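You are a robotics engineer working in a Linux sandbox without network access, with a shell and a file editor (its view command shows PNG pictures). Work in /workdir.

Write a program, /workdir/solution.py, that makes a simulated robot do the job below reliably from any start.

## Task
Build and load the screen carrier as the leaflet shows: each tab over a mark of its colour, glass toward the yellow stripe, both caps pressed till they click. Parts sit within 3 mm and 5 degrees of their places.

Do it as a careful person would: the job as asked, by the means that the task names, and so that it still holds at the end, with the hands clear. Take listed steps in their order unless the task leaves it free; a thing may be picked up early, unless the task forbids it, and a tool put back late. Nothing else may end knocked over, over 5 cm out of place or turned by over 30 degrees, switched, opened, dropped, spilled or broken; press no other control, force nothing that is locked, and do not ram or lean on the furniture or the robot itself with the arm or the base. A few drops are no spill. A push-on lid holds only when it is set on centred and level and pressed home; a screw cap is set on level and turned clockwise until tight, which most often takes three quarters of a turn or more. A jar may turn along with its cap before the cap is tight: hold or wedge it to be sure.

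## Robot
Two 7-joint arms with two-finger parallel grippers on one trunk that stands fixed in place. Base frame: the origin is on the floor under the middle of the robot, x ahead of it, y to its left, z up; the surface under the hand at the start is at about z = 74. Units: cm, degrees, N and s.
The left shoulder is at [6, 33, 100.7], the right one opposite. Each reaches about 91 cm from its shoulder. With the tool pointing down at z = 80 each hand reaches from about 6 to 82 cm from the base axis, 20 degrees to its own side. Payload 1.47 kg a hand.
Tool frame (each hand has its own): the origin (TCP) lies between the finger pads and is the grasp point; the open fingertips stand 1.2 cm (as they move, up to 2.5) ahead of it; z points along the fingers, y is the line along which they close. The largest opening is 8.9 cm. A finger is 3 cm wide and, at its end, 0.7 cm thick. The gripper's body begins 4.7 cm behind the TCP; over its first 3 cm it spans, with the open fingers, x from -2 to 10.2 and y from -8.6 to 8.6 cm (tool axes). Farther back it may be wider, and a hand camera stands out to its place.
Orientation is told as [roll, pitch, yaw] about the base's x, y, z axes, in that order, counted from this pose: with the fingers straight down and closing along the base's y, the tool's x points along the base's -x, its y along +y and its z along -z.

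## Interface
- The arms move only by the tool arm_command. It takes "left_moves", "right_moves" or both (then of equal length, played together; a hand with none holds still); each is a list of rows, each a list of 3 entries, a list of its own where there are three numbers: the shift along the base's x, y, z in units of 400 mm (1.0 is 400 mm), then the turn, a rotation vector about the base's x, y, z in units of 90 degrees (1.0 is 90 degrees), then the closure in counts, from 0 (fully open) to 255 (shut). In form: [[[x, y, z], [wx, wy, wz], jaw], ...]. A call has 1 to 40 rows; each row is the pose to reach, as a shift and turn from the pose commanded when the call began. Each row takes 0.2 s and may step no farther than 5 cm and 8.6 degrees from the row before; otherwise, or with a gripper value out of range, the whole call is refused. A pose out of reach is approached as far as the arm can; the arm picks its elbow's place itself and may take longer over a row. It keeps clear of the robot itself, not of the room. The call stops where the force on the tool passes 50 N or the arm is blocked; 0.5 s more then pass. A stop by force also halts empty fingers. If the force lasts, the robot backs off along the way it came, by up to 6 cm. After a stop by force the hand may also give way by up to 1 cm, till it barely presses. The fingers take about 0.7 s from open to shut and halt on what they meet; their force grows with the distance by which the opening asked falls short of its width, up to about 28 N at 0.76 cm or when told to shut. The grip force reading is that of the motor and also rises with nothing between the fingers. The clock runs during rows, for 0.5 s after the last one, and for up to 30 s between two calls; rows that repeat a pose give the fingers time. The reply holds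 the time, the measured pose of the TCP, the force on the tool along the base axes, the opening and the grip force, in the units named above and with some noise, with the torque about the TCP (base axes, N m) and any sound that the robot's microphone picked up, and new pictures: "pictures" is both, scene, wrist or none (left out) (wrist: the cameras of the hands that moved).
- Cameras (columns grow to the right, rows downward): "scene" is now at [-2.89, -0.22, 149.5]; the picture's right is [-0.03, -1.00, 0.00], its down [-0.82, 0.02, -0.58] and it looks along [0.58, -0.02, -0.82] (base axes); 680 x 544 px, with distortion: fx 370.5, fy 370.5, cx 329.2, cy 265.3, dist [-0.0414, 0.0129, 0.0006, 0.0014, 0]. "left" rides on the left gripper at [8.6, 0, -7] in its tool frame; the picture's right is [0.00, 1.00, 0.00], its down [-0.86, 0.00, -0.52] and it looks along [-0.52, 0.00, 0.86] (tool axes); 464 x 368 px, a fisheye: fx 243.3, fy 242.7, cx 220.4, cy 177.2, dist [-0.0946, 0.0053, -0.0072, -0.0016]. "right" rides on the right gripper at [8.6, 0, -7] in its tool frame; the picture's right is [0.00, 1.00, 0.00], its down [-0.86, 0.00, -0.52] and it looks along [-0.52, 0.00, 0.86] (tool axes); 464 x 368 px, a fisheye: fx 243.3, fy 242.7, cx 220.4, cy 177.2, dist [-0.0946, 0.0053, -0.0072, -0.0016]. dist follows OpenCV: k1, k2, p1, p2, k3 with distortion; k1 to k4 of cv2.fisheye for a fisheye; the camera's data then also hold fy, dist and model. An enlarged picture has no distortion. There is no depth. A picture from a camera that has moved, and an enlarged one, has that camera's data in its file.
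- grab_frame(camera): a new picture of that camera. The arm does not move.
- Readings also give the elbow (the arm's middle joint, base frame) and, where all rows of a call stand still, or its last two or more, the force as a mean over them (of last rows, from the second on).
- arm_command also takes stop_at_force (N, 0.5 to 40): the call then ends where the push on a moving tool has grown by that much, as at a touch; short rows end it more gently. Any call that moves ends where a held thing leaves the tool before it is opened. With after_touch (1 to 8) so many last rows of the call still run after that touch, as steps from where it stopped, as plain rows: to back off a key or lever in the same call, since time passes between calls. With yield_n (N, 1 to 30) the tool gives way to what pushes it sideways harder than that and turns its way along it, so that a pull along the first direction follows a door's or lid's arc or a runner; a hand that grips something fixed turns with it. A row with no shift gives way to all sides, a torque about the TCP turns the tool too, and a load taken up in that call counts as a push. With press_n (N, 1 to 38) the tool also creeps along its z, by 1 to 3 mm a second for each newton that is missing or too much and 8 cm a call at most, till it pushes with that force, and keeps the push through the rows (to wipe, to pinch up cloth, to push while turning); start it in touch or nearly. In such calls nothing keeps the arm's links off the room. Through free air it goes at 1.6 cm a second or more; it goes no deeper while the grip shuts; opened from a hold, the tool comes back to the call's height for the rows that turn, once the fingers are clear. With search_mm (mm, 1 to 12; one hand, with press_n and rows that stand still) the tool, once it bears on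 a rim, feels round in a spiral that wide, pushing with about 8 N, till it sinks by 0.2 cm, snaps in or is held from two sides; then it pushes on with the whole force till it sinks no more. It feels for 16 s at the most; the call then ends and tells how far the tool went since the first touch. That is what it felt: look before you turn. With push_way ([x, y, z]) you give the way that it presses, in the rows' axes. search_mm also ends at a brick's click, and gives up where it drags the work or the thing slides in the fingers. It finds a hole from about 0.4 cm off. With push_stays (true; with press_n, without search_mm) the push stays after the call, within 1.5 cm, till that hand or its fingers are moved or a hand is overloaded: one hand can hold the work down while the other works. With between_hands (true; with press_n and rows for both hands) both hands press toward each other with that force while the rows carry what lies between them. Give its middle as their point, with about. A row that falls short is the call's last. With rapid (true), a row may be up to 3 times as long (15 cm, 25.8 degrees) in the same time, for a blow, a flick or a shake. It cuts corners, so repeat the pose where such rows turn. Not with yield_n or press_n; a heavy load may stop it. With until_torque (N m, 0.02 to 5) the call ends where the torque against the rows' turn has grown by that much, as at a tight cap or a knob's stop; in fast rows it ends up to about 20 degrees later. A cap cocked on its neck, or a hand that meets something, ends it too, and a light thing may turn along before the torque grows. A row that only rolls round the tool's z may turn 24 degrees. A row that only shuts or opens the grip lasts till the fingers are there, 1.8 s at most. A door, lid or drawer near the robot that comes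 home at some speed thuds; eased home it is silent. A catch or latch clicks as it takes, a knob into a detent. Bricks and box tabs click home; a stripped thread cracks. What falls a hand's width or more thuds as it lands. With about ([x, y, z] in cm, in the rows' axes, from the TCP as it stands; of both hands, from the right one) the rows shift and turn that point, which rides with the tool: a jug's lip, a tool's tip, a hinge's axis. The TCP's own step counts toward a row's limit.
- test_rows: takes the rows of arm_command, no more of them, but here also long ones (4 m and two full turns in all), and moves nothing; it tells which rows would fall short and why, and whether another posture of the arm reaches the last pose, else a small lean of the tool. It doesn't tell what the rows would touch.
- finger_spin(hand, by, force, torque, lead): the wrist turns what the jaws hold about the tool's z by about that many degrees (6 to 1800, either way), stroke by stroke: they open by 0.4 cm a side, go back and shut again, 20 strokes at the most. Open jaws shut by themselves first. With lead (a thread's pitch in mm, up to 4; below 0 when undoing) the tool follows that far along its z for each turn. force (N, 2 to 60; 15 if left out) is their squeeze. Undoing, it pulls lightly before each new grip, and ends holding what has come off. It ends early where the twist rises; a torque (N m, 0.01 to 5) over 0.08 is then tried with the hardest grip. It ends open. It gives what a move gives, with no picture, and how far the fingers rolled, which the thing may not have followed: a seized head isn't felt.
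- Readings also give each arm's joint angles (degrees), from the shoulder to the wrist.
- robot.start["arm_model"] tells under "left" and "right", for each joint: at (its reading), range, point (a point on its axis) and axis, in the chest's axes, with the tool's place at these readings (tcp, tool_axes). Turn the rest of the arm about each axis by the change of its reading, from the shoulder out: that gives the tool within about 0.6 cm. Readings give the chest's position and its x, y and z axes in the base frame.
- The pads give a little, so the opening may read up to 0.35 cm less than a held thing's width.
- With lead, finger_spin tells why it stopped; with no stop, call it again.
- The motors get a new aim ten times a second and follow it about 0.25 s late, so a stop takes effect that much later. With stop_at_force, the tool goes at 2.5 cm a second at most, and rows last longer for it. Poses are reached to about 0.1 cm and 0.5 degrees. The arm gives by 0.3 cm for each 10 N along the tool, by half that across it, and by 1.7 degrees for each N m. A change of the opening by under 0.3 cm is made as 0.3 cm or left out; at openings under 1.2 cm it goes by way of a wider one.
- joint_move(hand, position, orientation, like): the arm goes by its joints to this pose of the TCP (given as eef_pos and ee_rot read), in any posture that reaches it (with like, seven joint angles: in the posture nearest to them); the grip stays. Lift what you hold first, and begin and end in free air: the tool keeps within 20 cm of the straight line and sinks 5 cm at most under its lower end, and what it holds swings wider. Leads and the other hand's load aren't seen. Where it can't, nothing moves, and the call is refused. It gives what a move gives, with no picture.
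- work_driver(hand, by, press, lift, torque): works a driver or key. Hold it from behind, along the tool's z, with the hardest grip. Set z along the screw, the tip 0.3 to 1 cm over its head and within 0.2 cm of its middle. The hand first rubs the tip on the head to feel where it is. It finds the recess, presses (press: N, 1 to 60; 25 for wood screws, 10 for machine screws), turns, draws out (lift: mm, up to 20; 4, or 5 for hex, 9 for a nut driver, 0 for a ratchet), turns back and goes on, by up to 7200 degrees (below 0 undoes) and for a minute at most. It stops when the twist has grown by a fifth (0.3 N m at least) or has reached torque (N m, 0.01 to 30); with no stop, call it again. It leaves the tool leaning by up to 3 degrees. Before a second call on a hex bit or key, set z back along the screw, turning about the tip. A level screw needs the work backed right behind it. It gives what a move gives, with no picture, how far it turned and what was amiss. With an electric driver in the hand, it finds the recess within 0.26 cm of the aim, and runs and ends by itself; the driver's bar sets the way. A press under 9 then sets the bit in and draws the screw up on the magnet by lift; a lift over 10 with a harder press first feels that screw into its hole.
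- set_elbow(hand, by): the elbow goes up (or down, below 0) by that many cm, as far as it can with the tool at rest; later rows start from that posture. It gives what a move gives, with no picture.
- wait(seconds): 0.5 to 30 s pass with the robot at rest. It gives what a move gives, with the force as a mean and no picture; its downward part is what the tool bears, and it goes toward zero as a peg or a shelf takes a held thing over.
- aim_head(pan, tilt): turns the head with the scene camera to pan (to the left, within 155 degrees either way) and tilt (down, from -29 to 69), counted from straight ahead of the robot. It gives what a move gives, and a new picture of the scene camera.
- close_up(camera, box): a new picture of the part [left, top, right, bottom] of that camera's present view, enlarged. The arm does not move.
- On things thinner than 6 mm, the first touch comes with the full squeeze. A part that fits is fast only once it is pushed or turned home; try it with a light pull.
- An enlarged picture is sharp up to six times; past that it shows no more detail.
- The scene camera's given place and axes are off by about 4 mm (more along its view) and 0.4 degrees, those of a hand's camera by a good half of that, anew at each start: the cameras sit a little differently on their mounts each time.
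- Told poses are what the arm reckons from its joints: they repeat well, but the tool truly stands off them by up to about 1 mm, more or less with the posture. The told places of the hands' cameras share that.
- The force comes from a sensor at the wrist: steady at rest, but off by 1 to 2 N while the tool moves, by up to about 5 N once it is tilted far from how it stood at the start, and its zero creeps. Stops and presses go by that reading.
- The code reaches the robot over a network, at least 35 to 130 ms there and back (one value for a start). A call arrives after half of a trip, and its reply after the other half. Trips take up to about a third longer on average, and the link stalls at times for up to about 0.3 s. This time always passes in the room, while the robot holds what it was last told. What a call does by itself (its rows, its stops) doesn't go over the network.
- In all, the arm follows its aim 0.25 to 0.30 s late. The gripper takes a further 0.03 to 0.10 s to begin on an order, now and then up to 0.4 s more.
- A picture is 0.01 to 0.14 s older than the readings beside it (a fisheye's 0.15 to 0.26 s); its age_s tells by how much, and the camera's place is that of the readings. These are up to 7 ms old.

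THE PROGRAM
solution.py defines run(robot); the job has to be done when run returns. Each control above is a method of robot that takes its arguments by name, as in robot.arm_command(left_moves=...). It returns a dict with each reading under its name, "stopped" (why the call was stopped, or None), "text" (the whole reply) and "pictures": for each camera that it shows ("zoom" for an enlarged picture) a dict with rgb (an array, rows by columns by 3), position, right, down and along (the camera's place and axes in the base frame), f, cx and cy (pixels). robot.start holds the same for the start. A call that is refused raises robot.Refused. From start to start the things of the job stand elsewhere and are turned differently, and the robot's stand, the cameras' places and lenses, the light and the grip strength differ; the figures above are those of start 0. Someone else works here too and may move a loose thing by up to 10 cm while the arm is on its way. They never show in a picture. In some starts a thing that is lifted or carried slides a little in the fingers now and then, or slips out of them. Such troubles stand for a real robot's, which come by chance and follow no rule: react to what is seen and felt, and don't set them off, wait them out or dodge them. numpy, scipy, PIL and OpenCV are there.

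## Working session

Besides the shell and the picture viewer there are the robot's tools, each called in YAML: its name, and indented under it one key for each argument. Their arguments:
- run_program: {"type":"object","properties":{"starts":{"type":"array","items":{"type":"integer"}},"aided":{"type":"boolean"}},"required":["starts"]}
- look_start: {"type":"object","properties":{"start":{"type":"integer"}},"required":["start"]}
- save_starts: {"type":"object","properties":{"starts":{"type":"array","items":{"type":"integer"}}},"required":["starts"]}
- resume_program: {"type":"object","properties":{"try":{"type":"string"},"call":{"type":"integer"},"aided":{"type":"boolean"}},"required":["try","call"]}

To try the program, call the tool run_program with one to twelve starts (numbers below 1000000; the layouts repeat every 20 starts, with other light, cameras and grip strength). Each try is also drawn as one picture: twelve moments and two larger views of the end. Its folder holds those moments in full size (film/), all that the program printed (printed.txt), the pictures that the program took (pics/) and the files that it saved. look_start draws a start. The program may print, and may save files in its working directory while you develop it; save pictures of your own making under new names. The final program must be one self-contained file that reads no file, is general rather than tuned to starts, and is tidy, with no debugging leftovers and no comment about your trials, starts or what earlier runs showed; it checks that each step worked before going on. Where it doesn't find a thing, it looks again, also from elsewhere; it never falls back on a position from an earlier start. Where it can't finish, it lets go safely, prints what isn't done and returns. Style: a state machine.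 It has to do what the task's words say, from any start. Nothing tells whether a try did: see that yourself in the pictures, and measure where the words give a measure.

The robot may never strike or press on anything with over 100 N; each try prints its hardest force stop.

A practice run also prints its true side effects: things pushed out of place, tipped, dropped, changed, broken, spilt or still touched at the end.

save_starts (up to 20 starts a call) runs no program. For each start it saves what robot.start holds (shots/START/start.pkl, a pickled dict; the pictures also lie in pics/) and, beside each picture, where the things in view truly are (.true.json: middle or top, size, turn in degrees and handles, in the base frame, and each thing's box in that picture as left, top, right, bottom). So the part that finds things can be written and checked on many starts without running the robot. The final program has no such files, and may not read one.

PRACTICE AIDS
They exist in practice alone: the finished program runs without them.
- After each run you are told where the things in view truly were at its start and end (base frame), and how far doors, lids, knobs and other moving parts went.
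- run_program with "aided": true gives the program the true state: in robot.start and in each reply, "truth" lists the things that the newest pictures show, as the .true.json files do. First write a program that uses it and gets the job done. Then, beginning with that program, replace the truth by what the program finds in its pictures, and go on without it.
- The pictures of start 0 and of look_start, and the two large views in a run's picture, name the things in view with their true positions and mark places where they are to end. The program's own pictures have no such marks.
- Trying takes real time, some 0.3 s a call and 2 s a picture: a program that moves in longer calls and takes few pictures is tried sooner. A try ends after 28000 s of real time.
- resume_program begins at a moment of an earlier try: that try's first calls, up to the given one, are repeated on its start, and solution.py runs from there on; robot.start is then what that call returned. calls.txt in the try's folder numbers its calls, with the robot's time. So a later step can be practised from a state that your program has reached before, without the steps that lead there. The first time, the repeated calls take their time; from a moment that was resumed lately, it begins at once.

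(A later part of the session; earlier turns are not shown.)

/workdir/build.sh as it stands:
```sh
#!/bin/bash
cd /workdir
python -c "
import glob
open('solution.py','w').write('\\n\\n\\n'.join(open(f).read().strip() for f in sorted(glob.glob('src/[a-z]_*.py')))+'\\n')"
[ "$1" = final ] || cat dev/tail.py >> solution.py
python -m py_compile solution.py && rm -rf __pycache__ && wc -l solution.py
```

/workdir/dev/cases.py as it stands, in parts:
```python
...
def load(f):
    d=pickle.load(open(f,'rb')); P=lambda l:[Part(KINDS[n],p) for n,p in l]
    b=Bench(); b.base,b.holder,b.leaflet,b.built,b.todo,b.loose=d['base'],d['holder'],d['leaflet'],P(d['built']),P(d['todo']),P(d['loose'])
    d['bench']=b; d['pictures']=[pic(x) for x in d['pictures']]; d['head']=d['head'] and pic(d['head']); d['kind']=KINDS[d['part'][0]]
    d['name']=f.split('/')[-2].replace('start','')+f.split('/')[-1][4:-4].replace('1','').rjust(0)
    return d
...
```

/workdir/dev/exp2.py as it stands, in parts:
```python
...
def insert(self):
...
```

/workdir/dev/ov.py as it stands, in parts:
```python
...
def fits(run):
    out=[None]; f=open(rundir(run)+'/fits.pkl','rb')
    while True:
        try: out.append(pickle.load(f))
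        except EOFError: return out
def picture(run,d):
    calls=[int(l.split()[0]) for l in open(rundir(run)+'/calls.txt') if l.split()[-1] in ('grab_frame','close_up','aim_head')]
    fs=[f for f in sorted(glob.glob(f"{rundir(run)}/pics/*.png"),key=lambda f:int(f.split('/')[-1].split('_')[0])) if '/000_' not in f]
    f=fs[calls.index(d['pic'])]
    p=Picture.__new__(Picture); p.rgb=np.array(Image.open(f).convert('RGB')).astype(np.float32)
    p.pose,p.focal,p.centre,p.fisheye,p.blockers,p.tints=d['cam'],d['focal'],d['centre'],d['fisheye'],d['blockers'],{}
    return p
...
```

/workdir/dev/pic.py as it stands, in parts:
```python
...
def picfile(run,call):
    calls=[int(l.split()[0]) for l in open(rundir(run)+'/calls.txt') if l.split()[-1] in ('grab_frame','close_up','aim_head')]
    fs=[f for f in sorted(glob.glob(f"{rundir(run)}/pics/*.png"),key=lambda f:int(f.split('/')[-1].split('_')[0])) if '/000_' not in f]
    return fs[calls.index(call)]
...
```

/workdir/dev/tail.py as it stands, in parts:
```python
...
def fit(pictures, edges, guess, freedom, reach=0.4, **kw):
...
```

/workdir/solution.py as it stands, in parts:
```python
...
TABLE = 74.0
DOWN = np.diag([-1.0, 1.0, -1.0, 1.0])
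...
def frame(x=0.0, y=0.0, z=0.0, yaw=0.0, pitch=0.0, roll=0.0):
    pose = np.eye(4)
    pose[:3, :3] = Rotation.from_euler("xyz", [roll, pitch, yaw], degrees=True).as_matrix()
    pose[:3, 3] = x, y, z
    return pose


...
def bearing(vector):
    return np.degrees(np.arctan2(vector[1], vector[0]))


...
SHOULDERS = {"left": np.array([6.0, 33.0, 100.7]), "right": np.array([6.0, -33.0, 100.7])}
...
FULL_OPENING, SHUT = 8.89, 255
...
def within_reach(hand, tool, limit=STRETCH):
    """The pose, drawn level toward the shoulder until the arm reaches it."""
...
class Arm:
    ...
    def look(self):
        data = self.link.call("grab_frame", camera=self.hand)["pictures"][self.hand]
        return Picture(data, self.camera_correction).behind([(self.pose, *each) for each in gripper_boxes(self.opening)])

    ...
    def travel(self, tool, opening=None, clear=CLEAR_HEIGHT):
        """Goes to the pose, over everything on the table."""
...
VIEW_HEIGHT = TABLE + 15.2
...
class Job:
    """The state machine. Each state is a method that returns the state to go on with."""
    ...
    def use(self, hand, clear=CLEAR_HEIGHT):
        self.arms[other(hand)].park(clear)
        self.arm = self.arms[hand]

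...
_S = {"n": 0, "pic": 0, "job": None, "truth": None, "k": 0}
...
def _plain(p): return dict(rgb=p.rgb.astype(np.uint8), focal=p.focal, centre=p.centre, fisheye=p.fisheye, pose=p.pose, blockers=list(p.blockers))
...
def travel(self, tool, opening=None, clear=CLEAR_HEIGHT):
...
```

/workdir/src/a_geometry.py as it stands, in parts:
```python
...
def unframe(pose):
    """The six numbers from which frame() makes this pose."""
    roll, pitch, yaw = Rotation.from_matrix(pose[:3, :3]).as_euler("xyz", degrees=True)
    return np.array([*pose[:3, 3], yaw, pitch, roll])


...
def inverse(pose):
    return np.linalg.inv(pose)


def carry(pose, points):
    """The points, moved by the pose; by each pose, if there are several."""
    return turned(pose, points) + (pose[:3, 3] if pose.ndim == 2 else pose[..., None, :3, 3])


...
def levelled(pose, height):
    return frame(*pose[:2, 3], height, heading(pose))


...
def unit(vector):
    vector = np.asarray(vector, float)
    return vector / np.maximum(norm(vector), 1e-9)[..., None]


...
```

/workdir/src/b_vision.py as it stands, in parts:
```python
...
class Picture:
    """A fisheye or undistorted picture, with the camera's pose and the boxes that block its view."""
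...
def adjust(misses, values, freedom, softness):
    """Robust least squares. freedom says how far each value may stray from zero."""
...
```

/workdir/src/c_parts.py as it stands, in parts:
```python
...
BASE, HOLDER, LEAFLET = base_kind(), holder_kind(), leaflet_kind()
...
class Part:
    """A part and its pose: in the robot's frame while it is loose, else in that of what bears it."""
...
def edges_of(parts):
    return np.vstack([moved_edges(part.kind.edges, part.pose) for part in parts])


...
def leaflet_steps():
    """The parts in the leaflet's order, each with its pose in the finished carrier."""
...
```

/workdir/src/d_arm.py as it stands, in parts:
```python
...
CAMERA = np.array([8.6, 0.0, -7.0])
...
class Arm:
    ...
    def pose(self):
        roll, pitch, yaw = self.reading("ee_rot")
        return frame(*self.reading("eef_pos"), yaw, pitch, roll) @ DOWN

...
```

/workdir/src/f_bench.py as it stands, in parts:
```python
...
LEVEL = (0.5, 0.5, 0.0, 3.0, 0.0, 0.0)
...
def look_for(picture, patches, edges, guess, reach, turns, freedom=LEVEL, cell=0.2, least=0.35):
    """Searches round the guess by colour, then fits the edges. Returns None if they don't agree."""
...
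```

```bash
cd /workdir && grep -E "PROBE|fit|truth" runs/029_start48/log.txt | sed 's/-0\.00/0.00/g' | cut -c1-170
```

```text
      fit1 pic108 group sup 0.89 of 159 moved [0.09 0.06 0.00 0.00 0.00 0.00] at [66.57 -23.29 74.00 -83.75] 
      fit2 pic108 red screen sup 0.92 of 24 moved [-0.01 -0.16 0.00 0.00 0.00 0.00] at [72.49 -22.65 82.00 96.25] truth [-0.15 0.01 -0.05] -0.2 tilt 0
      held truth: rel [-0.10 -0.01 -0.01] yaw 0.2 tilt 0 own 0
      load moved [0.00 0.00 0.00 0.00 0.00 0.00] truth [-0.10 -0.01 -0.01] 0.2 tilt 0
      fit3 pic115 group sup 0.85 of 429 moved [-0.13 -0.07 0.00 0.26 0.00 0.00] at [58.06 2.51 74.00 -7.07] 
PROBE 0 0 0 slant STUCK foot [0.34 0.01] z 4.94 ypr [-0.1 0.5 -0.2] F [0.0 -0.2 1.5] M [0.05 0.04 0.02]
PROBE 0 0.1 0 slant STUCK foot [0.26 0.00] z 4.93 ypr [-0.2 2.7 0.1] F [-1.5 -0.7 1.6] M [0.00 0.03 0.00]
PROBE 0 -0.1 0 slant STUCK foot [0.09 -0.16] z 4.80 ypr [-0.0 2.4 0.0] F [-0.2 0.2 0.1] M [0.07 -0.01 -0.01]
PROBE 0 0 -0.5 slant STUCK foot [0.12 -0.03] z 4.70 ypr [-0.6 1.1 -0.2] F [-2.2 -0.6 0.3] M [0.01 0.15 -0.01]
PROBE 0 0.1 -0.5 slant STUCK foot [0.08 0.02] z 4.71 ypr [-0.4 1.0 -0.3] F [-1.1 -0.8 1.3] M [-0.02 0.28 0.02]
PROBE 0 -0.1 -0.5 slant ok    foot [0.03 -0.12] z 3.54 ypr [-0.4 -0.1 0.0] F [0.8 -0.3 0.3] M [0.10 0.02 -0.01]
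PROBE 0 0 0.5 slant STUCK foot [0.00 -0.04] z 4.65 ypr [0.3 0.7 -0.1] F [-1.9 -0.6 1.0] M [-0.03 0.36 0.00]
PROBE 0 0.1 0.5 slant STUCK foot [0.14 -0.03] z 4.72 ypr [0.3 0.5 -0.2] F [-1.8 -0.2 0.7] M [0.01 0.24 -0.02]
PROBE 0 -0.1 0.5 slant ok    foot [0.05 -0.15] z 3.55 ypr [0.3 -0.2 0.0] F [0.3 0.6 0.4] M [0.10 -0.05 -0.07]
PROBE 0 0 -1.0 slant ok    foot [0.08 -0.04] z 3.55 ypr [-0.9 0.1 0.1] F [0.3 -0.4 -0.1] M [-0.01 -0.02 0.04]
PROBE 0 0.1 -1.0 slant STUCK foot [0.12 0.07] z 4.87 ypr [-0.8 2.1 0.0] F [-0.2 -0.2 0.2] M [0.07 -0.03 -0.01]
PROBE 0 -0.1 -1.0 slant ok    foot [0.02 -0.17] z 3.54 ypr [-0.8 -0.2 -0.2] F [0.2 0.1 0.1] M [0.07 -0.08 -0.01]
PROBE 0 0 1.0 slant STUCK foot [0.14 0.03] z 4.88 ypr [0.9 1.0 -0.3] F [-1.8 0.2 1.4] M [0.10 0.28 -0.02]
PROBE 0 0.1 1.0 slant STUCK foot [0.10 0.04] z 4.79 ypr [0.6 0.9 -0.2] F [-1.0 -0.0 1.1] M [0.00 0.06 0.00]
PROBE 0 -0.1 1.0 slant STUCK foot [0.19 0.00] z 4.78 ypr [1.1 1.0 0.4] F [-1.1 0.5 0.4] M [0.14 0.16 -0.07]
PROBE 0.1 0 0 plain STUCK foot [0.05 -0.09] z 4.82 ypr [-0.1 0.2 0.1] F [0.2 -0.3 0.1] M [0.01 -0.03 -0.02]
PROBE 0.1 0.1 0 plain STUCK foot [0.02 0.03] z 4.82 ypr [-0.1 0.3 0.0] F [0.2 -0.5 1.0] M [-0.02 0.00 0.02]
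PROBE 0.1 -0.1 0 plain ok    foot [0.05 -0.12] z 3.50 ypr [-0.1 0.1 0.1] F [0.4 -0.3 0.5] M [0.08 -0.09 -0.02]
PROBE 0.1 0 -0.5 plain ok    foot [0.05 -0.06] z 3.45 ypr [-0.6 0.1 0.1] F [-0.3 -0.1 0.3] M [0.04 -0.15 -0.01]
PROBE 0.1 0.1 -0.5 plain ok    foot [0.15 0.03] z 3.50 ypr [-0.6 0.2 0.2] F [-0.0 -1.5 0.3] M [-0.04 -0.07 0.02]
PROBE 0.1 -0.1 -0.5 plain ok    foot [0.09 -0.09] z 3.53 ypr [-0.6 0.1 0.3] F [-0.1 -0.0 0.1] M [0.10 -0.03 0.00]
PROBE 0.1 0 0.5 plain STUCK foot [0.11 0.05] z 4.79 ypr [0.4 0.4 0.2] F [-0.3 -0.3 0.4] M [0.01 0.11 -0.03]
PROBE 0.1 0.1 0.5 plain STUCK foot [0.07 0.04] z 4.84 ypr [0.4 -0.0 0.2] F [-0.0 0.2 1.2] M [0.01 -0.03 -0.02]
PROBE 0.1 -0.1 0.5 plain STUCK foot [0.07 -0.06] z 4.82 ypr [0.3 0.1 0.3] F [-0.1 -0.0 0.4] M [0.11 0.03 -0.05]
```

```bash
cd /workdir && export OMP_NUM_THREADS=1 OPENBLAS_NUM_THREADS=1 && grep -E "cameras" runs/028_start*/log.txt; grep -E "pic[0-9]+ group" runs/028_start48/log.txt | tail -5; python dev/pic.py 028_start48 115,293 2 700
```

```text
runs/028_start40/log.txt:      cameras [0.09 -0.12 0.24 -0.03 -0.02 0.16] [-0.00 -0.08 0.15 0.02 0.04 0.02] [49.48 -5.24 74.00 6.72 0.00 0.00]
runs/028_start42/log.txt:      cameras [0.23 0.30 -0.45 -0.02 0.07 -0.18] [-0.05 0.20 -0.03 -0.02 -0.06 -0.09] [58.15 3.84 74.00 -179.41 0.00 0.00]
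runs/028_start48/log.txt:      cameras [0.13 -0.39 -0.29 -0.11 -0.06 -0.12] [0.11 -0.44 0.45 -0.32 0.18 -0.06] [67.01 1.09 74.00 -7.98 0.00 0.00]
runs/028_start49/log.txt:      cameras [-0.11 -0.12 -0.11 -0.01 -0.02 -0.27] [-0.09 0.23 0.22 -0.01 -0.11 -0.29] [59.31 5.00 74.00 -0.59 0.00 0.00]
runs/028_start51/log.txt:      cameras [0.06 0.12 -0.31 0.07 0.27 -0.43] [0.03 0.33 0.04 -0.09 -0.05 -0.20] [65.74 -4.34 74.00 15.45 0.00 0.00]
      fit60 pic284 group sup 0.85 of 138 moved [-0.03 0.01 0.00 -0.00 0.00 0.00] at [66.58 -23.22 74.00 -83.75] 
      fit62 pic292 group sup 0.90 of 326 moved [-0.02 0.00 0.00 0.05 0.00 0.00] at [58.00 2.62 74.00 -7.20] 
      fit63 pic299 group sup 0.84 of 263 moved [-0.00 0.05 0.00 -0.03 0.00 0.00] at [58.00 2.67 74.00 -7.23] 
      search pic301 group 0.1s 0.67[66.6 -23.2 -83.8]
      fit65 pic301 group sup 0.88 of 72 moved [-0.05 0.02 0.00 -0.00 0.00 0.00] at [66.60 -23.17 74.00 -83.75] Traceback (most recent call last):
  File "/workdir/dev/pic.py", line 12, in <module>
    ims=[Image.open(picfile(*x)).convert('RGB') for x in items]
                    ~~~~~~~^^^^
  File "/workdir/dev/pic.py", line 8, in picfile
    return fs[calls.index(call)]
              ~~~~~~~~~~~^^^^^^
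ValueError: 293 is not in list
```

View /workdir/view/a.png

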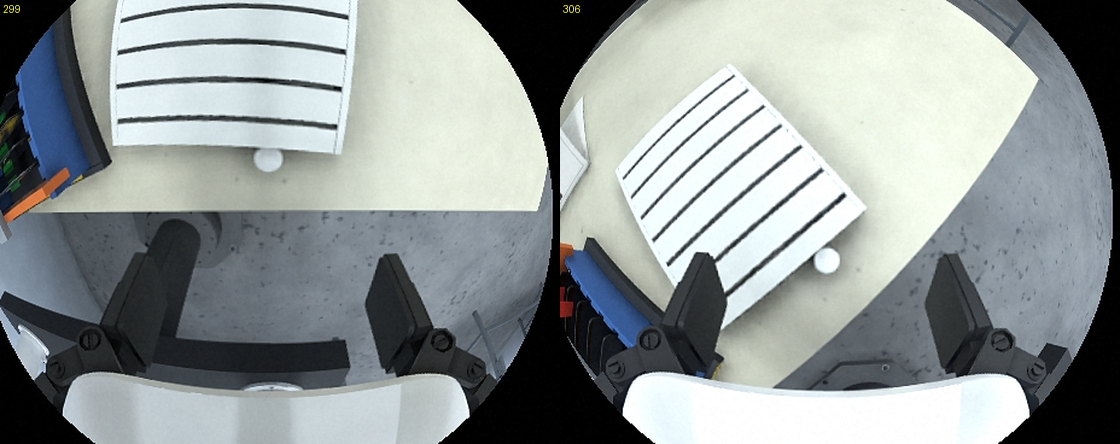

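```bash
cd /workdir && export OMP_NUM_THREADS=1 OPENBLAS_NUM_THREADS=1 && python dev/pic.py 028_start48 115,292 2 700
```

```text
(no output)
```

View /workdir/view/a.png

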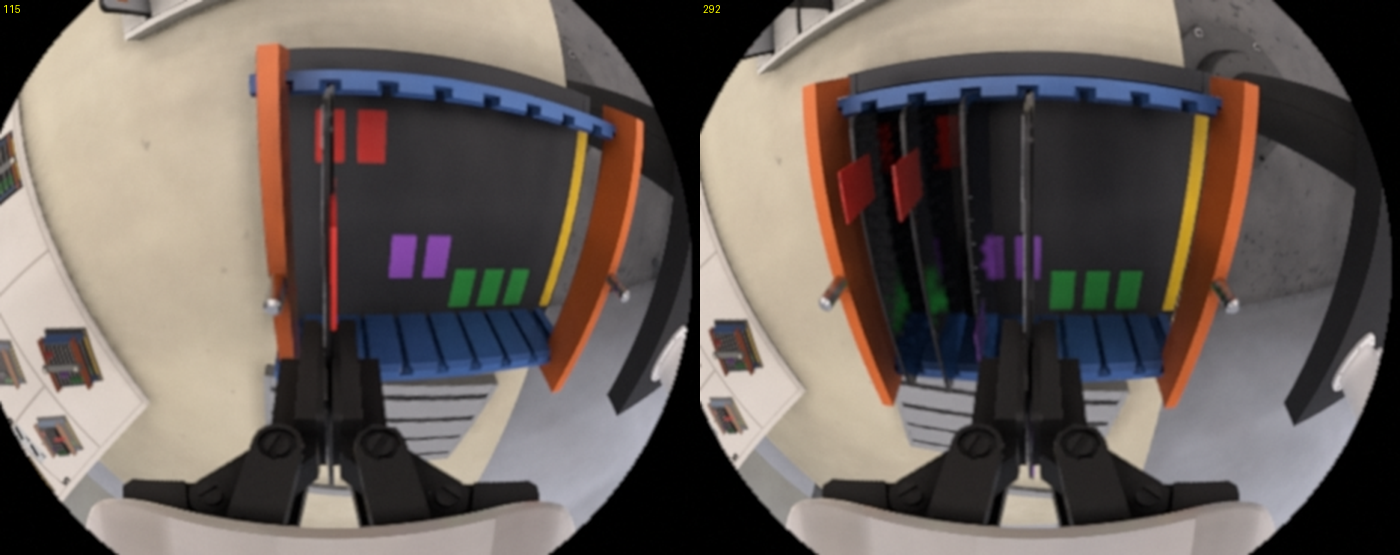

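```bash
cd /workdir && cat > dev/exp3.py <<'E'
def calibrate(self):
    bench = self.bench; out = {"base": bench.base}
    for hand, shoulder in SHOULDERS.items():
        self.use(hand); out[hand] = []
        o = bearing(bench.base[:3, 3] - shoulder)
        for roll, rad, lat, h in [(90, 0, 0, 0), (90, -10, 0, 0), (180, 0, 0, 0), (180, 0, 10, 0), (180, 0, -10, 0), (270, 0, 0, 0), (270, -10, 0, 0), (270, 0, 0, -5), (180, 0, 0, -5), (90, 0, 0, -5)]:
            tool = frame(*bench.base[:2, 3], VIEW_HEIGHT + h, o) @ frame(rad, lat, 0, roll)
            self.arm.travel(within_reach(hand, tool @ frame(x=3.0) @ DOWN, 63.0), opening=FULL_OPENING, clear=TABLE + 9.5)
            out[hand].append(((roll, rad, lat, h), self.arm.pose, _plain(self.arm.look())))
    out["truth"] = _S["truth"]
    _pickle.dump(out, open("cal.pkl", "wb"))
    return None
Job.calibrate = calibrate
E
./build.sh && cat dev/exp3.py >> solution.py
```

```text
2447 solution.py
```

run_program:
  starts: [48,49,41,46,40,51]
  aided: true

```text
start 48: the program ran to its end; ended at 89 s after 50 calls; force stops 0; side effects: none; picture: runs/030_start48/film.png
truly, at the start (base frame, cm): carrier base middle [67.1, 1.0, 74.8], turned -99.0 degrees; ribbed side panel middle [65.3, 30.8, 77.8], turned -105.0 degrees; notched cross rail middle [63.5, 23.8, 77.3], turned -15.0 degrees; ribbed side panel middle [64.4, 27.1, 77.8], turned -105.0 degrees; notched cross rail middle [62.5, 20.1, 77.3], turned -15.0 degrees; keeper bar middle [67.8, 45.4, 74.5], turned 67.0 degrees; green-tabbed screen middle [69.6, -23.1, 78.9], turned -84.0 degrees; green-tabbed screen middle [60.9, -23.9, 78.9], turned -84.0 degrees; green-tabbed screen middle [75.3, -22.5, 78.9], turned 96.0 degrees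; purple-tabbed screen middle [58.0, -24.2, 79.0], turned -84.0 degrees; purple-tabbed screen middle [66.7, -23.4, 79.0], turned 96.0 degrees; red-tabbed screen middle [63.8, -23.7, 79.1], turned -84.0 degrees; red-tabbed screen middle [72.5, -22.8, 79.1], turned -84.0 degrees; locking cap middle [61.4, -41.5, 74.8], turned 20.0 degrees; locking cap middle [50.4, -22.5, 74.8], turned -123.0 degrees; slotted screen holder middle [66.7, -23.4, 75.1], turned -84.0 degrees
truly, at the end (base frame, cm): carrier base middle [67.1, 1.0, 74.8], turned -99.0 degrees; ribbed side panel middle [65.3, 30.8, 77.8], turned -105.0 degrees; notched cross rail middle [63.5, 23.8, 77.3], turned -15.0 degrees; ribbed side panel middle [64.4, 27.1, 77.8], turned -105.0 degrees; notched cross rail middle [62.5, 20.1, 77.3], turned -15.0 degrees; keeper bar middle [67.8, 45.4, 74.5], turned 67.0 degrees; green-tabbed screen middle [69.6, -23.1, 78.9], turned -84.0 degrees; green-tabbed screen middle [60.9, -23.9, 78.9], turned -84.0 degrees; green-tabbed screen middle [75.3, -22.5, 78.9], turned 96.0 degrees; purple-tabbed screen middle [58.0, -24.2, 79.0], turned -84.0 degrees; purple-tabbed screen middle [66.7, -23.4, 79.0], turned 96.0 degrees; red-tabbed screen middle [63.8, -23.7, 79.1], turned -84.0 degrees; red-tabbed screen middle [72.5, -22.8, 79.1], turned -84.0 degrees; locking cap middle [61.4, -41.5, 74.8], turned 20.0 degrees; locking cap middle [50.4, -22.5, 74.8], turned -123.0 degrees; slotted panel holder middle [64.0, 25.6, 74.7], turned -105.0 degrees

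start 49: the program ran to its end; ended at 93 s after 51 calls; force stops 0; side effects: none; picture: runs/030_start49/film.png
truly, at the start (base frame, cm): carrier base middle [59.2, 5.0, 74.8], turned -91.0 degrees; ribbed side panel middle [62.1, 31.1, 77.8], turned -95.0 degrees; notched cross rail middle [61.5, 23.8, 77.3], turned -5.0 degrees; ribbed side panel middle [61.8, 27.3, 77.8], turned -95.0 degrees; notched cross rail middle [61.2, 20.0, 77.3], turned -5.0 degrees; keeper bar middle [68.7, 49.9, 74.5], turned -31.0 degrees; green-tabbed screen middle [61.7, -20.7, 78.9], turned -104.0 degrees; green-tabbed screen middle [53.2, -18.6, 78.9], turned -104.0 degrees; green-tabbed screen middle [67.3, -22.1, 78.9], turned 76.0 degrees; purple-tabbed screen middle [50.4, -17.9, 79.0], turned -104.0 degrees; purple-tabbed screen middle [58.9, -20.0, 79.0], turned 76.0 degrees; red-tabbed screen middle [56.1, -19.3, 79.1], turned -104.0 degrees; red-tabbed screen middle [64.5, -21.4, 79.1], turned -104.0 degrees; locking cap middle [72.5, -36.8, 74.8], turned -57.0 degrees; locking cap middle [52.8, -36.5, 74.8], turned 26.0 degrees; slotted screen holder middle [58.9, -20.0, 75.1], turned -104.0 degrees
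truly, at the end (base frame, cm): carrier base middle [59.2, 5.0, 74.8], turned -91.0 degrees; ribbed side panel middle [62.1, 31.1, 77.8], turned -95.0 degrees; notched cross rail middle [61.5, 23.8, 77.3], turned -5.0 degrees; ribbed side panel middle [61.8, 27.3, 77.8], turned -95.0 degrees; notched cross rail middle [61.2, 20.0, 77.3], turned -5.0 degrees; keeper bar middle [68.7, 49.9, 74.5], turned -31.0 degrees; green-tabbed screen middle [61.7, -20.7, 78.9], turned -104.0 degrees; green-tabbed screen middle [53.2, -18.6, 78.9], turned -104.0 degrees; green-tabbed screen middle [67.3, -22.1, 78.9], turned 76.0 degrees; purple-tabbed screen middle [50.4, -17.9, 79.0], turned -104.0 degrees; purple-tabbed screen middle [58.9, -20.0, 79.0], turned 76.0 degrees; red-tabbed screen middle [56.1, -19.3, 79.1], turned -104.0 degrees; red-tabbed screen middle [64.5, -21.4, 79.1], turned -104.0 degrees; locking cap middle [72.5, -36.8, 74.8], turned -57.0 degrees; locking cap middle [52.8, -36.5, 74.8], turned 26.0 degrees; slotted panel holder middle [61.7, 25.7, 74.7], turned -95.0 degrees

start 41: the program ran to its end; ended at 91 s after 51 calls; force stops 0; side effects: none; picture: runs/030_start41/film.png
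truly, at the start (base frame, cm): carrier base middle [58.9, -8.4, 74.8], turned -88.0 degrees; ribbed side panel middle [56.6, 21.9, 77.8], turned -86.0 degrees; notched cross rail middle [57.1, 14.7, 77.3], turned 4.0 degrees; ribbed side panel middle [56.9, 18.1, 77.8], turned -86.0 degrees; notched cross rail middle [57.3, 10.9, 77.3], turned 4.0 degrees; keeper bar middle [53.2, 35.6, 74.5], turned -102.0 degrees; green-tabbed screen middle [55.8, -30.9, 78.9], turned -87.0 degrees; green-tabbed screen middle [47.2, -31.4, 78.9], turned -87.0 degrees; green-tabbed screen middle [61.6, -30.6, 78.9], turned 93.0 degrees; purple-tabbed screen middle [44.3, -31.6, 79.0], turned -87.0 degrees; purple-tabbed screen middle [53.0, -31.1, 79.0], turned 93.0 degrees; red-tabbed screen middle [50.1, -31.3, 79.1], turned -87.0 degrees; red-tabbed screen middle [58.7, -30.7, 79.1], turned -87.0 degrees; locking cap middle [41.1, -48.4, 74.8], turned 167.0 degrees; locking cap middle [56.7, -44.7, 74.8], turned -163.0 degrees; slotted panel holder middle [57.0, 16.6, 74.7], turned -86.0 degrees
truly, at the end (base frame, cm): carrier base middle [58.9, -8.4, 74.8], turned -88.0 degrees; ribbed side panel middle [56.6, 21.9, 77.8], turned -86.0 degrees; notched cross rail middle [57.1, 14.7, 77.3], turned 4.0 degrees; ribbed side panel middle [56.9, 18.1, 77.8], turned -86.0 degrees; notched cross rail middle [57.3, 10.9, 77.3], turned 4.0 degrees; keeper bar middle [53.2, 35.6, 74.5], turned -102.0 degrees; green-tabbed screen middle [55.8, -30.9, 78.9], turned -87.0 degrees; green-tabbed screen middle [47.2, -31.4, 78.9], turned -87.0 degrees; green-tabbed screen middle [61.6, -30.6, 78.9], turned 93.0 degrees; purple-tabbed screen middle [44.3, -31.6, 79.0], turned -87.0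 degrees; purple-tabbed screen middle [53.0, -31.1, 79.0], turned 93.0 degrees; red-tabbed screen middle [50.1, -31.3, 79.1], turned -87.0 degrees; red-tabbed screen middle [58.7, -30.7, 79.1], turned -87.0 degrees; locking cap middle [41.1, -48.4, 74.8], turned 167.0 degrees; locking cap middle [56.7, -44.7, 74.8], turned -163.0 degrees; slotted panel holder middle [57.0, 16.6, 74.7], turned -86.0 degrees

start 46: the program ran to its end; ended at 93 s after 51 calls; force stops 0; side effects: none; picture: runs/030_start46/film.png
truly, at the start (base frame, cm): carrier base middle [55.2, -6.8, 74.8], turned 102.0 degrees; ribbed side panel middle [49.7, 21.3, 77.8], turned -88.0 degrees; notched cross rail middle [50.0, 14.0, 77.3], turned 2.0 degrees; ribbed side panel middle [49.9, 17.5, 77.8], turned -88.0 degrees; notched cross rail middle [50.2, 10.2, 77.3], turned 2.0 degrees; keeper bar middle [55.3, 35.5, 74.5], turned 68.0 degrees; green-tabbed screen middle [62.7, -33.4, 78.9], turned -88.0 degrees; green-tabbed screen middle [54.0, -33.7, 78.9], turned -88.0 degrees; green-tabbed screen middle [68.5, -33.2, 78.9], turned 92.0 degrees; purple-tabbed screen middle [51.1, -33.8, 79.0], turned -88.0 degrees; purple-tabbed screen middle [59.8, -33.5, 79.0], turned 92.0 degrees; red-tabbed screen middle [56.9, -33.6, 79.1], turned -88.0 degrees; red-tabbed screen middle [65.6, -33.3, 79.1], turned -88.0 degrees; locking cap middle [53.8, -57.7, 74.8], turned -48.0 degrees; locking cap middle [45.2, -27.6, 74.8], turned 120.0 degrees; slotted panel holder middle [49.9, 15.9, 74.7], turned -88.0 degrees
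truly, at the end (base frame, cm): carrier base middle [55.2, -6.8, 74.8], turned 102.0 degrees; ribbed side panel middle [49.7, 21.3, 77.8], turned -88.0 degrees; notched cross rail middle [50.0, 14.0, 77.3], turned 2.0 degrees; ribbed side panel middle [49.9, 17.5, 77.8], turned -88.0 degrees; notched cross rail middle [50.2, 10.2, 77.3], turned 2.0 degrees; keeper bar middle [55.3, 35.5, 74.5], turned 68.0 degrees; green-tabbed screen middle [62.7, -33.4, 78.9], turned -88.0 degrees; green-tabbed screen middle [54.0, -33.7, 78.9], turned -88.0 degrees; green-tabbed screen middle [68.5, -33.2, 78.9], turned 92.0 degrees; purple-tabbed screen middle [51.1, -33.8, 79.0], turned -88.0 degrees; purple-tabbed screen middle [59.8, -33.5, 79.0], turned 92.0 degrees; red-tabbed screen middle [56.9, -33.6, 79.1], turned -88.0 degrees; red-tabbed screen middle [65.6, -33.3, 79.1], turned -88.0 degrees; locking cap middle [53.8, -57.7, 74.8], turned -48.0 degrees; locking cap middle [45.2, -27.6, 74.8], turned 120.0 degrees; slotted panel holder middle [49.9, 15.9, 74.7], turned -88.0 degrees

start 40: the program ran to its end; ended at 90 s after 51 calls; force stops 0; side effects: none; picture: runs/030_start40/film.png
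truly, at the start (base frame, cm): carrier base middle [49.6, -5.1, 74.8], turned -83.0 degrees; ribbed side panel middle [45.8, 22.2, 77.8], turned -87.0 degrees; notched cross rail middle [46.2, 15.0, 77.3], turned 3.0 degrees; ribbed side panel middle [46.0, 18.5, 77.8], turned -87.0 degrees; notched cross rail middle [46.4, 11.2, 77.3], turned 3.0 degrees; keeper bar middle [54.6, 35.8, 74.5], turned 98.0 degrees; green-tabbed screen middle [52.2, -28.6, 78.9], turned -91.0 degrees; green-tabbed screen middle [43.5, -28.5, 78.9], turned -91.0 degrees; green-tabbed screen middle [58.0, -28.7, 78.9], turned 89.0 degrees; purple-tabbed screen middle [40.6, -28.5, 79.0], turned -91.0 degrees; purple-tabbed screen middle [49.3, -28.6, 79.0], turned 89.0 degrees; red-tabbed screen middle [46.4, -28.5, 79.1], turned -91.0 degrees; red-tabbed screen middle [55.1, -28.6, 79.1], turned -91.0 degrees; locking cap middle [59.6, -42.6, 74.8], turned -136.0 degrees; locking cap middle [66.4, -28.7, 74.8], turned 134.0 degrees; slotted screen holder middle [49.3, -28.6, 75.1], turned -91.0 degrees
truly, at the end (base frame, cm): carrier base middle [49.6, -5.1, 74.8], turned -83.0 degrees; ribbed side panel middle [45.8, 22.2, 77.8], turned -87.0 degrees; notched cross rail middle [46.2, 15.0, 77.3], turned 3.0 degrees; ribbed side panel middle [46.0, 18.5, 77.8], turned -87.0 degrees; notched cross rail middle [46.4, 11.2, 77.3], turned 3.0 degrees; keeper bar middle [54.6, 35.8, 74.5], turned 98.0 degrees; green-tabbed screen middle [52.2, -28.6, 78.9], turned -91.0 degrees; green-tabbed screen middle [43.5, -28.5, 78.9], turned -91.0 degrees; green-tabbed screen middle [58.0, -28.7, 78.9], turned 89.0 degrees; purple-tabbed screen middle [40.6, -28.5, 79.0], turned -91.0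 degrees; purple-tabbed screen middle [49.3, -28.6, 79.0], turned 89.0 degrees; red-tabbed screen middle [46.4, -28.5, 79.1], turned -91.0 degrees; red-tabbed screen middle [55.1, -28.6, 79.1], turned -91.0 degrees; locking cap middle [59.6, -42.6, 74.8], turned -136.0 degrees; locking cap middle [66.4, -28.7, 74.8], turned 134.0 degrees; slotted panel holder middle [46.1, 16.9, 74.7], turned -87.0 degrees

start 51: the program ran to its end; ended at 92 s after 50 calls; force stops 0; side effects: none; picture: runs/030_start51/film.png
truly, at the start (base frame, cm): carrier base middle [65.8, -4.4, 74.8], turned -74.0 degrees; ribbed side panel middle [68.8, 23.6, 77.8], turned -88.0 degrees; notched cross rail middle [69.0, 16.3, 77.3], turned 2.0 degrees; ribbed side panel middle [68.9, 19.8, 77.8], turned -88.0 degrees; notched cross rail middle [69.2, 12.5, 77.3], turned 2.0 degrees; keeper bar middle [60.3, 41.5, 74.5], turned -137.0 degrees; green-tabbed screen middle [73.9, -30.1, 78.9], turned -92.0 degrees; green-tabbed screen middle [65.2, -29.8, 78.9], turned -92.0 degrees; green-tabbed screen middle [79.7, -30.4, 78.9], turned 88.0 degrees; purple-tabbed screen middle [62.3, -29.7, 79.0], turned -92.0 degrees; purple-tabbed screen middle [71.0, -30.0, 79.0], turned 88.0 degrees; red-tabbed screen middle [68.1, -29.9, 79.1], turned -92.0 degrees; red-tabbed screen middle [76.8, -30.3, 79.1], turned -92.0 degrees; locking cap middle [73.4, -45.0, 74.8], turned -8.0 degrees; locking cap middle [56.5, -32.9, 74.8], turned 32.0 degrees; slotted screen holder middle [71.0, -30.0, 75.1], turned -92.0 degrees
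truly, at the end (base frame, cm): carrier base middle [65.8, -4.4, 74.8], turned -74.0 degrees; ribbed side panel middle [68.8, 23.6, 77.8], turned -88.0 degrees; notched cross rail middle [69.0, 16.3, 77.3], turned 2.0 degrees; ribbed side panel middle [68.9, 19.8, 77.8], turned -88.0 degrees; notched cross rail middle [69.2, 12.5, 77.3], turned 2.0 degrees; keeper bar middle [60.3, 41.5, 74.5], turned -137.0 degrees; green-tabbed screen middle [73.9, -30.1, 78.9], turned -92.0 degrees; green-tabbed screen middle [65.2, -29.8, 78.9], turned -92.0 degrees; green-tabbed screen middle [79.7, -30.4, 78.9], turned 88.0 degrees; purple-tabbed screen middle [62.3, -29.7, 79.0], turned -92.0 degrees; purple-tabbed screen middle [71.0, -30.0, 79.0], turned 88.0 degrees; red-tabbed screen middle [68.1, -29.9, 79.1], turned -92.0 degrees; red-tabbed screen middle [76.8, -30.3, 79.1], turned -92.0 degrees; locking cap middle [73.4, -45.0, 74.8], turned -8.0 degrees; locking cap middle [56.5, -32.9, 74.8], turned 32.0 degrees; slotted panel holder middle [69.0, 18.2, 74.7], turned -88.0 degrees
```

```bash
cd /workdir && export OMP_NUM_THREADS=1 OPENBLAS_NUM_THREADS=1 && ./build.sh >/dev/null && cat dev/mod.py && sed -n 1,24p dev/cases.py && cat > dev/t_cal.py <<'E'
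import sys,pickle,glob; sys.path.insert(0,'/workdir/dev')
from mod import *
def pic(d):
    p=Picture.__new__(Picture); p.rgb=d['rgb'].astype(np.float32); p.focal,p.centre,p.fisheye,p.pose,p.blockers,p.tints=d['focal'],d['centre'],d['fisheye'],d['pose'],d['blockers'],{}
    return p
out={}
for f in sorted(glob.glob('/workdir/runs/030_*/cal.pkl')):
    d=pickle.load(open(f,'rb')); name=f.split('/')[-2]
    for h in SHOULDERS:
        S=[look_for(pic(p),BASE.patches,BASE.edges,d['base'],3.0,range(-4,5),(0.5,0.5,0.3,2.0,0.5,0.5)) for _,_,p in d[h]]
        for s in S:
            if s: s.matches[0].picture.rgb=None; s.matches[0].picture.tints={}
        out[name,h]=(S,[t for _,t,_ in d[h]])
        print(name,h,[s and (round(s.support,2),s.visible) for s in S])
pickle.dump(out,open('/workdir/view/cal.pkl','wb'))
E
python dev/t_cal.py 2>&1 | sed 's/np.float64//g' | cut -c1-220
```

```text
import glob
exec(''.join(open(f).read() for f in sorted(glob.glob('/workdir/src/[a-f]_*.py'))))
import sys,glob,pickle; sys.path.insert(0,'/workdir/dev')
from mod import *
from PIL import Image
KINDS={k.name:k for k in [BASE,HOLDER,PANEL,RAIL,BAR,CAP,*SCREENS.values()]}
def pic(d):
    p=Picture.__new__(Picture); p.__dict__.update(d); p.rgb=p.rgb.astype(np.float32); p.tints={}; return p
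def load(f):
    d=pickle.load(open(f,'rb')); P=lambda l:[Part(KINDS[n],p) for n,p in l]
    b=Bench(); b.base,b.holder,b.leaflet,b.built,b.todo,b.loose=d['base'],d['holder'],d['leaflet'],P(d['built']),P(d['todo']),P(d['loose'])
    d['bench']=b; d['pictures']=[pic(x) for x in d['pictures']]; d['head']=d['head'] and pic(d['head']); d['kind']=KINDS[d['part'][0]]
    d['name']=f.split('/')[-2].replace('start','')+f.split('/')[-1][4:-4].replace('1','').rjust(0)
    return d
def files(pats): return [f for p in pats.split(',') for f in sorted(glob.glob(f'/workdir/runs/{p}/case*.pkl'))]
def grid(ims,cols,f='/workdir/view/a.png'):
    h=max(i.shape[0] for i in ims); w=max(i.shape[1] for i in ims)
    ims=[np.pad(i,((0,h-i.shape[0]),(0,w-i.shape[1]),(0,0))) for i in ims]; ims+=[ims[0]*0]*(-len(ims)%cols)
    Image.fromarray(np.vstack([np.hstack(ims[k:k+cols]) for k in range(0,len(ims),cols)])).save(f)
if __name__=='__main__':
    ims=[]; which=[int(k) for k in sys.argv[2].split(',')]
    for f in files(sys.argv[1]):
        d=load(f)
        for k in which:
            im=d['pictures'][k].rgb.astype(np.uint8)[:300].copy(); cv2.putText(im,d['name'],(4,16),0,.6,(255,0,255),2); ims.append(im)
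    grid(ims,4)
030_start40 left [((1.0), 274), ((1.0), 266), ((1.0), 283), ((1.0), 266), ((1.0), 250), ((1.0), 282), ((1.0), 248), ((1.0), 273), ((1.0), 267), ((1.0), 266)]
030_start40 right [((0.94), 284), ((0.93), 283), ((0.94), 282), ((0.96), 232), ((0.97), 268), ((0.98), 281), ((0.96), 262), ((0.98), 261), ((0.97), 264), ((1.0), 269)]
030_start41 left [((1.0), 274), ((1.0), 241), ((1.0), 271), ((1.0), 268), ((1.0), 254), ((1.0), 283), ((1.0), 250), ((1.0), 279), ((1.0), 258), ((1.0), 264)]
030_start41 right [((1.0), 276), ((0.97), 268), ((1.0), 279), ((1.0), 221), ((0.99), 274), ((1.0), 285), ((1.0), 245), ((1.0), 269), ((1.0), 267), ((1.0), 262)]
030_start46 left [((0.99), 279), ((1.0), 260), ((1.0), 257), ((1.0), 246), ((1.0), 248), ((1.0), 270), ((1.0), 219), ((1.0), 261), ((1.0), 240), ((1.0), 271)]
030_start46 right [((1.0), 280), ((1.0), 264), ((1.0), 262), ((1.0), 206), ((1.0), 267), ((1.0), 287), ((1.0), 241), ((1.0), 256), ((1.0), 232), ((1.0), 254)]
030_start48 left [((1.0), 290), ((1.0), 246), ((1.0), 281), ((1.0), 275), ((1.0), 217), ((1.0), 282), ((1.0), 282), ((1.0), 268), ((1.0), 257), ((1.0), 269)]
030_start48 right [((0.93), 282), ((0.91), 246), ((0.95), 279), ((0.94), 231), ((0.94), 259), ((0.99), 273), ((1.0), 241), ((1.0), 253), ((0.97), 270), ((0.97), 269)]
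030_start49 left [((1.0), 285), ((1.0), 248), ((1.0), 277), ((1.0), 273), ((0.99), 223), ((1.0), 282), ((0.98), 278), ((1.0), 276), ((1.0), 264), ((1.0), 272)]
030_start49 right [((0.99), 279), ((0.99), 272), ((1.0), 278), ((1.0), 230), ((1.0), 272), ((1.0), 272), ((1.0), 234), ((1.0), 255), ((1.0), 276), ((1.0), 269)]
030_start51 left [((1.0), 273), ((1.0), 268), ((1.0), 283), ((1.0), 272), ((1.0), 254), ((1.0), 282), ((1.0), 254), ((1.0), 278), ((1.0), 274), ((1.0), 265)]
030_start51 right [((1.0), 283), ((1.0), 285), ((1.0), 279), ((1.0), 231), ((1.0), 270), ((1.0), 280), ((1.0), 270), ((1.0), 260), ((1.0), 252), ((1.0), 254)]
```

```bash
cd /workdir && export OMP_NUM_THREADS=1 OPENBLAS_NUM_THREADS=1 && cat > dev/t_cal2.py <<'E'
import sys,pickle,glob; sys.path.insert(0,'/workdir/dev')
from mod import *
np.set_printoptions(precision=2,suppress=True,linewidth=200)
D=pickle.load(open('/workdir/view/cal.pkl','rb'))
def he(S,nuis):
    views=[s.matches[0] for s in S]; guess=levelled(S[0].pose,TABLE); n=len(views)
    def misses(v):
        return np.concatenate([w.misses(frame(*v[12+3*k:15+3*k])@guess@frame(*v[6:12]), w.picture.pose@frame(*v[:6])) for k,w in enumerate(views)])
    v=np.zeros(12+3*n)
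    for soft in (5.0,0.8): v=adjust(misses,v,(0.3,0.3,0.3,0.3,0.3,0.3,0.5,0.5,0,3.0,0,0)+(nuis,)*3*n,soft)
    return guess@frame(*v[6:12]),frame(*v[:6]),v[12:],np.percentile(np.abs(misses(v)),80)
C=np.eye(4); C[:3]=np.array([[0,1,0],unit([-0.86,0,-0.52]),unit([-0.52,0,0.86]),CAMERA]).T
for (name,h),(S,T) in D.items():
    print(name[4:],h[0],end=' ')
    for sub,nu in (([0,2,5],0),([0,3,4,5],0),([0,3,4,5],0.03),([0,3,4,5,7,9],0),(range(10),0),(range(10),0.05)):
        b,c,nn,r=he([S[k] for k in sub],nu)
        e=C@c@inverse(C); p=carry(e,(0,0,9.0))-(0,0,9)
        print('| %5.2f %5.2f %5.2f'%(p[0],p[1],unframe(e)[3]),end=' ')
    print('| base',unframe(b)[[0,1,3]],'%.2f'%nn.std())
E
python dev/t_cal2.py
```

```text
start40 l |  0.03  0.07 -0.01 |  0.02  0.08 -0.15 |  0.02  0.08 -0.11 |  0.02  0.08 -0.14 |  0.02  0.08 -0.16 |  0.02  0.08 -0.12 | base [49.56 -5.16  6.76] 0.02
start40 r | -0.00  0.01  0.00 | -0.00  0.03  0.03 | -0.01  0.03  0.03 | -0.00  0.02  0.01 | -0.01  0.02  0.05 | -0.01  0.02  0.06 | base [49.5  -5.25  6.67] 0.01
start41 l | -0.07  0.10 -0.00 | -0.07  0.10  0.06 | -0.07  0.09  0.06 | -0.09  0.08  0.04 | -0.08  0.08  0.09 | -0.08  0.09  0.09 | base [58.93 -8.35  2.27] 0.01
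start41 r | -0.37  0.07 -0.01 | -0.37  0.08 -0.20 | -0.37  0.08 -0.16 | -0.36  0.08 -0.22 | -0.36  0.07 -0.20 | -0.36  0.07 -0.12 | base [58.96 -8.29  2.25] 0.02
start46 l | -0.36  0.19 -0.01 | -0.36  0.21 -0.32 | -0.36  0.21 -0.26 | -0.37  0.19 -0.32 | -0.36  0.19 -0.27 | -0.36  0.19 -0.21 | base [  55.22   -6.83 -167.74] 0.02
start46 r | -0.05 -0.11  0.01 | -0.10 -0.10 -0.67 | -0.07 -0.09 -0.52 | -0.06 -0.09 -0.67 | -0.06 -0.10 -0.42 | -0.06 -0.10 -0.36 | base [  55.26   -6.81 -167.68] 0.03
start48 l |  0.46  0.09 -0.01 |  0.44  0.09  0.22 |  0.45  0.09  0.19 |  0.43  0.10  0.25 |  0.45  0.10  0.22 |  0.44  0.09  0.16 | base [67.08  1.   -8.48] 0.02
start48 r |  0.12  0.13 -0.03 |  0.11  0.13  0.16 |  0.11  0.13  0.12 |  0.13  0.12  0.16 |  0.11  0.12  0.19 |  0.11  0.13  0.12 | base [67.    1.1  -8.43] 0.02
start49 l |  0.10 -0.12  0.01 |  0.09 -0.10  0.00 |  0.09 -0.10 -0.02 |  0.08 -0.11 -0.02 |  0.09 -0.11  0.02 |  0.09 -0.11  0.01 | base [59.35  4.85 -0.78] 0.02
start49 r | -0.38 -0.13  0.01 | -0.39 -0.13  0.14 | -0.38 -0.13  0.16 | -0.36 -0.14  0.12 | -0.37 -0.14  0.18 | -0.37 -0.14  0.20 | base [59.32  5.   -0.75] 0.01
start51 l | -0.08  0.09  0.34 | -0.09  0.13  0.26 | -0.09  0.13  0.24 | -0.07  0.12  0.26 | -0.07  0.11  0.19 | -0.07  0.12  0.17 | base [65.77 -4.29 15.68] 0.02
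start51 r | -0.34  0.00  0.01 | -0.35  0.02 -0.20 | -0.34  0.02 -0.17 | -0.34  0.03 -0.19 | -0.35  0.02 -0.16 | -0.34  0.02 -0.10 | base [65.73 -4.34 15.52] 0.02
```

```bash
cd /workdir && export OMP_NUM_THREADS=1 OPENBLAS_NUM_THREADS=1 && cat > dev/t_cal3.py <<'E'
import sys,pickle,glob,json; sys.path.insert(0,'/workdir/dev')
from mod import *
from pic import picfile
from PIL import Image
np.set_printoptions(precision=2,suppress=True,linewidth=200)
run=sys.argv[1]
f=open(f'/workdir/runs/{run}/fits.pkl','rb'); fits=[]
while True:
    try: fits.append(pickle.load(f))
    except EOFError: break
steps=leaflet_steps()
for k in map(int,sys.argv[2].split(',')):
    d=fits[k-1]
    p=Picture.__new__(Picture); p.rgb=np.array(Image.open(picfile(run,d['pic'])).convert('RGB')).astype(np.float32); p.focal,p.centre,p.fisheye,p.pose,p.blockers,p.tints=d['focal'],d['centre'],d['fisheye'],d['cam'],d['blockers'],{}
    print(k,unframe(d['pose'])[[0,1,3]],end=' ')
    for nm,parts,fr in (('base',[Part(BASE,np.eye(4))],LEVEL),('base6',[Part(BASE,np.eye(4))],(0.5,0.5,0.3,3,.5,.5)),('p0',steps[:1],(0.3,0.3,0,0,0,0)),('p1',steps[1:2],(0.3,0.3,0,0,0,0)),('rails',steps[2:4],LEVEL)):
        s=fit([p],edges_of(parts),d['pose'],fr,0.3); u=unframe(inverse(d['pose'])@s.pose)
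        print('|',nm,u[[0,1,3]] if nm!='base6' else u,s.visible,end=' ')
    print()
E
python dev/t_cal3.py 028_start48 35,36,37,62,63
```

```text
35 [58.06  2.48 -7.15] | base [0.01 0.05 0.04] 223 | base6 [-0.01  0.05 -0.04  0.02 -0.07  0.13] 223 | p0 [-0.01  0.07  0.  ] 51 | p1 [-0.03 -0.01  0.  ] 82 | rails [-0.   -0.02  0.09] 75 
36 [58.01  2.55 -7.24] | base [ 0.03 -0.02  0.13] 222 | base6 [ 0.   -0.02 -0.05  0.12 -0.03  0.1 ] 222 | p0 [-0.02  0.46  0.  ] 51 | p1 [-0.02  0.01  0.  ] 104 | rails [-0.01  0.41 -0.01] 76 
37 [58.02  2.53 -7.19] | base [0.03 0.03 0.12] 237 | base6 [ 0.04  0.03  0.02  0.09 -0.14  0.07] 242 | p0 [-0.02  0.06 -0.  ] 51 | p1 [-0.05 -0.02 -0.  ] 82 | rails [-0.   -0.01 -0.02] 76 
62 [58.    2.62 -7.2 ] | base [0.07 0.01 0.21] 153 | base6 [ 0.05  0.02 -0.07  0.16  0.09  0.08] 154 | p0 [-0.04  0.07 -0.  ] 31 | p1 [ 0.  0. -0.] 30 | rails [-0.07 -0.05  0.24] 119 
63 [58.    2.67 -7.23] | base [0.07 0.04 0.3 ] 94 | base6 [ 0.06  0.03 -0.07  0.25  0.02  0.41] 94 | p0 [0.04 0.14 0.  ] 33 | p1 [ 0.02 -0.02  0.  ] 62 | rails [-0.03 -0.07  0.19] 76 
```

```bash
cd /workdir && export OMP_NUM_THREADS=1 OPENBLAS_NUM_THREADS=1 && sed -i 's/for sub,nu in .*/for sub,nu in (([0,3,4,5],0),([0,1,3,4,5,6],0),([1,3,4,5],0),([1,3,4,6],0),([0,1,3,4,6],0),(range(10),0)):/' dev/t_cal2.py && python dev/t_cal2.py | cut -c1-140
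```

```text
start40 l |  0.02  0.08 -0.15 |  0.03  0.09 -0.15 |  0.03  0.09 -0.15 |  0.03  0.10 -0.14 |  0.03  0.09 -0.15 |  0.02  0.08 -0.16 | base [49
start40 r | -0.00  0.03  0.03 | -0.00  0.04  0.06 |  0.01  0.04  0.03 | -0.00  0.05  0.07 | -0.01  0.04  0.07 | -0.01  0.02  0.05 | base [49
start41 l | -0.07  0.10  0.06 | -0.08  0.09  0.09 | -0.08  0.10  0.07 | -0.08  0.09  0.10 | -0.07  0.09  0.08 | -0.08  0.08  0.09 | base [58
start41 r | -0.37  0.08 -0.20 | -0.36  0.08 -0.20 | -0.37  0.09 -0.18 | -0.36  0.08 -0.18 | -0.36  0.08 -0.19 | -0.36  0.07 -0.20 | base [58
start46 l | -0.36  0.21 -0.32 | -0.36  0.20 -0.25 | -0.35  0.20 -0.30 | -0.35  0.19 -0.30 | -0.36  0.19 -0.27 | -0.36  0.19 -0.27 | base [  
start46 r | -0.10 -0.10 -0.67 | -0.10 -0.10 -0.54 | -0.11 -0.11 -0.62 | -0.05 -0.15 -0.62 | -0.07 -0.14 -0.59 | -0.06 -0.10 -0.42 | base [  
start48 l |  0.44  0.09  0.22 |  0.45  0.10  0.20 |  0.44  0.10  0.24 |  0.46  0.11  0.23 |  0.46  0.10  0.22 |  0.45  0.10  0.22 | base [67
start48 r |  0.11  0.13  0.16 |  0.10  0.13  0.17 |  0.12  0.15  0.18 |  0.10  0.14  0.16 |  0.10  0.13  0.13 |  0.11  0.12  0.19 | base [67
start49 l |  0.09 -0.10  0.00 |  0.09 -0.10 -0.01 |  0.09 -0.10 -0.02 |  0.09 -0.10 -0.02 |  0.09 -0.10 -0.02 |  0.09 -0.11  0.02 | base [59
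start49 r | -0.39 -0.13  0.14 | -0.37 -0.13  0.19 | -0.37 -0.12  0.19 | -0.37 -0.13  0.19 | -0.38 -0.14  0.18 | -0.37 -0.14  0.18 | base [59
start51 l | -0.09  0.13  0.26 | -0.08  0.13  0.22 | -0.09  0.13  0.26 | -0.08  0.14  0.23 | -0.08  0.13  0.24 | -0.07  0.11  0.19 | base [65
start51 r | -0.35  0.02 -0.20 | -0.35  0.02 -0.16 | -0.34  0.02 -0.20 | -0.35  0.03 -0.16 | -0.36  0.03 -0.16 | -0.35  0.02 -0.16 | base [65
```

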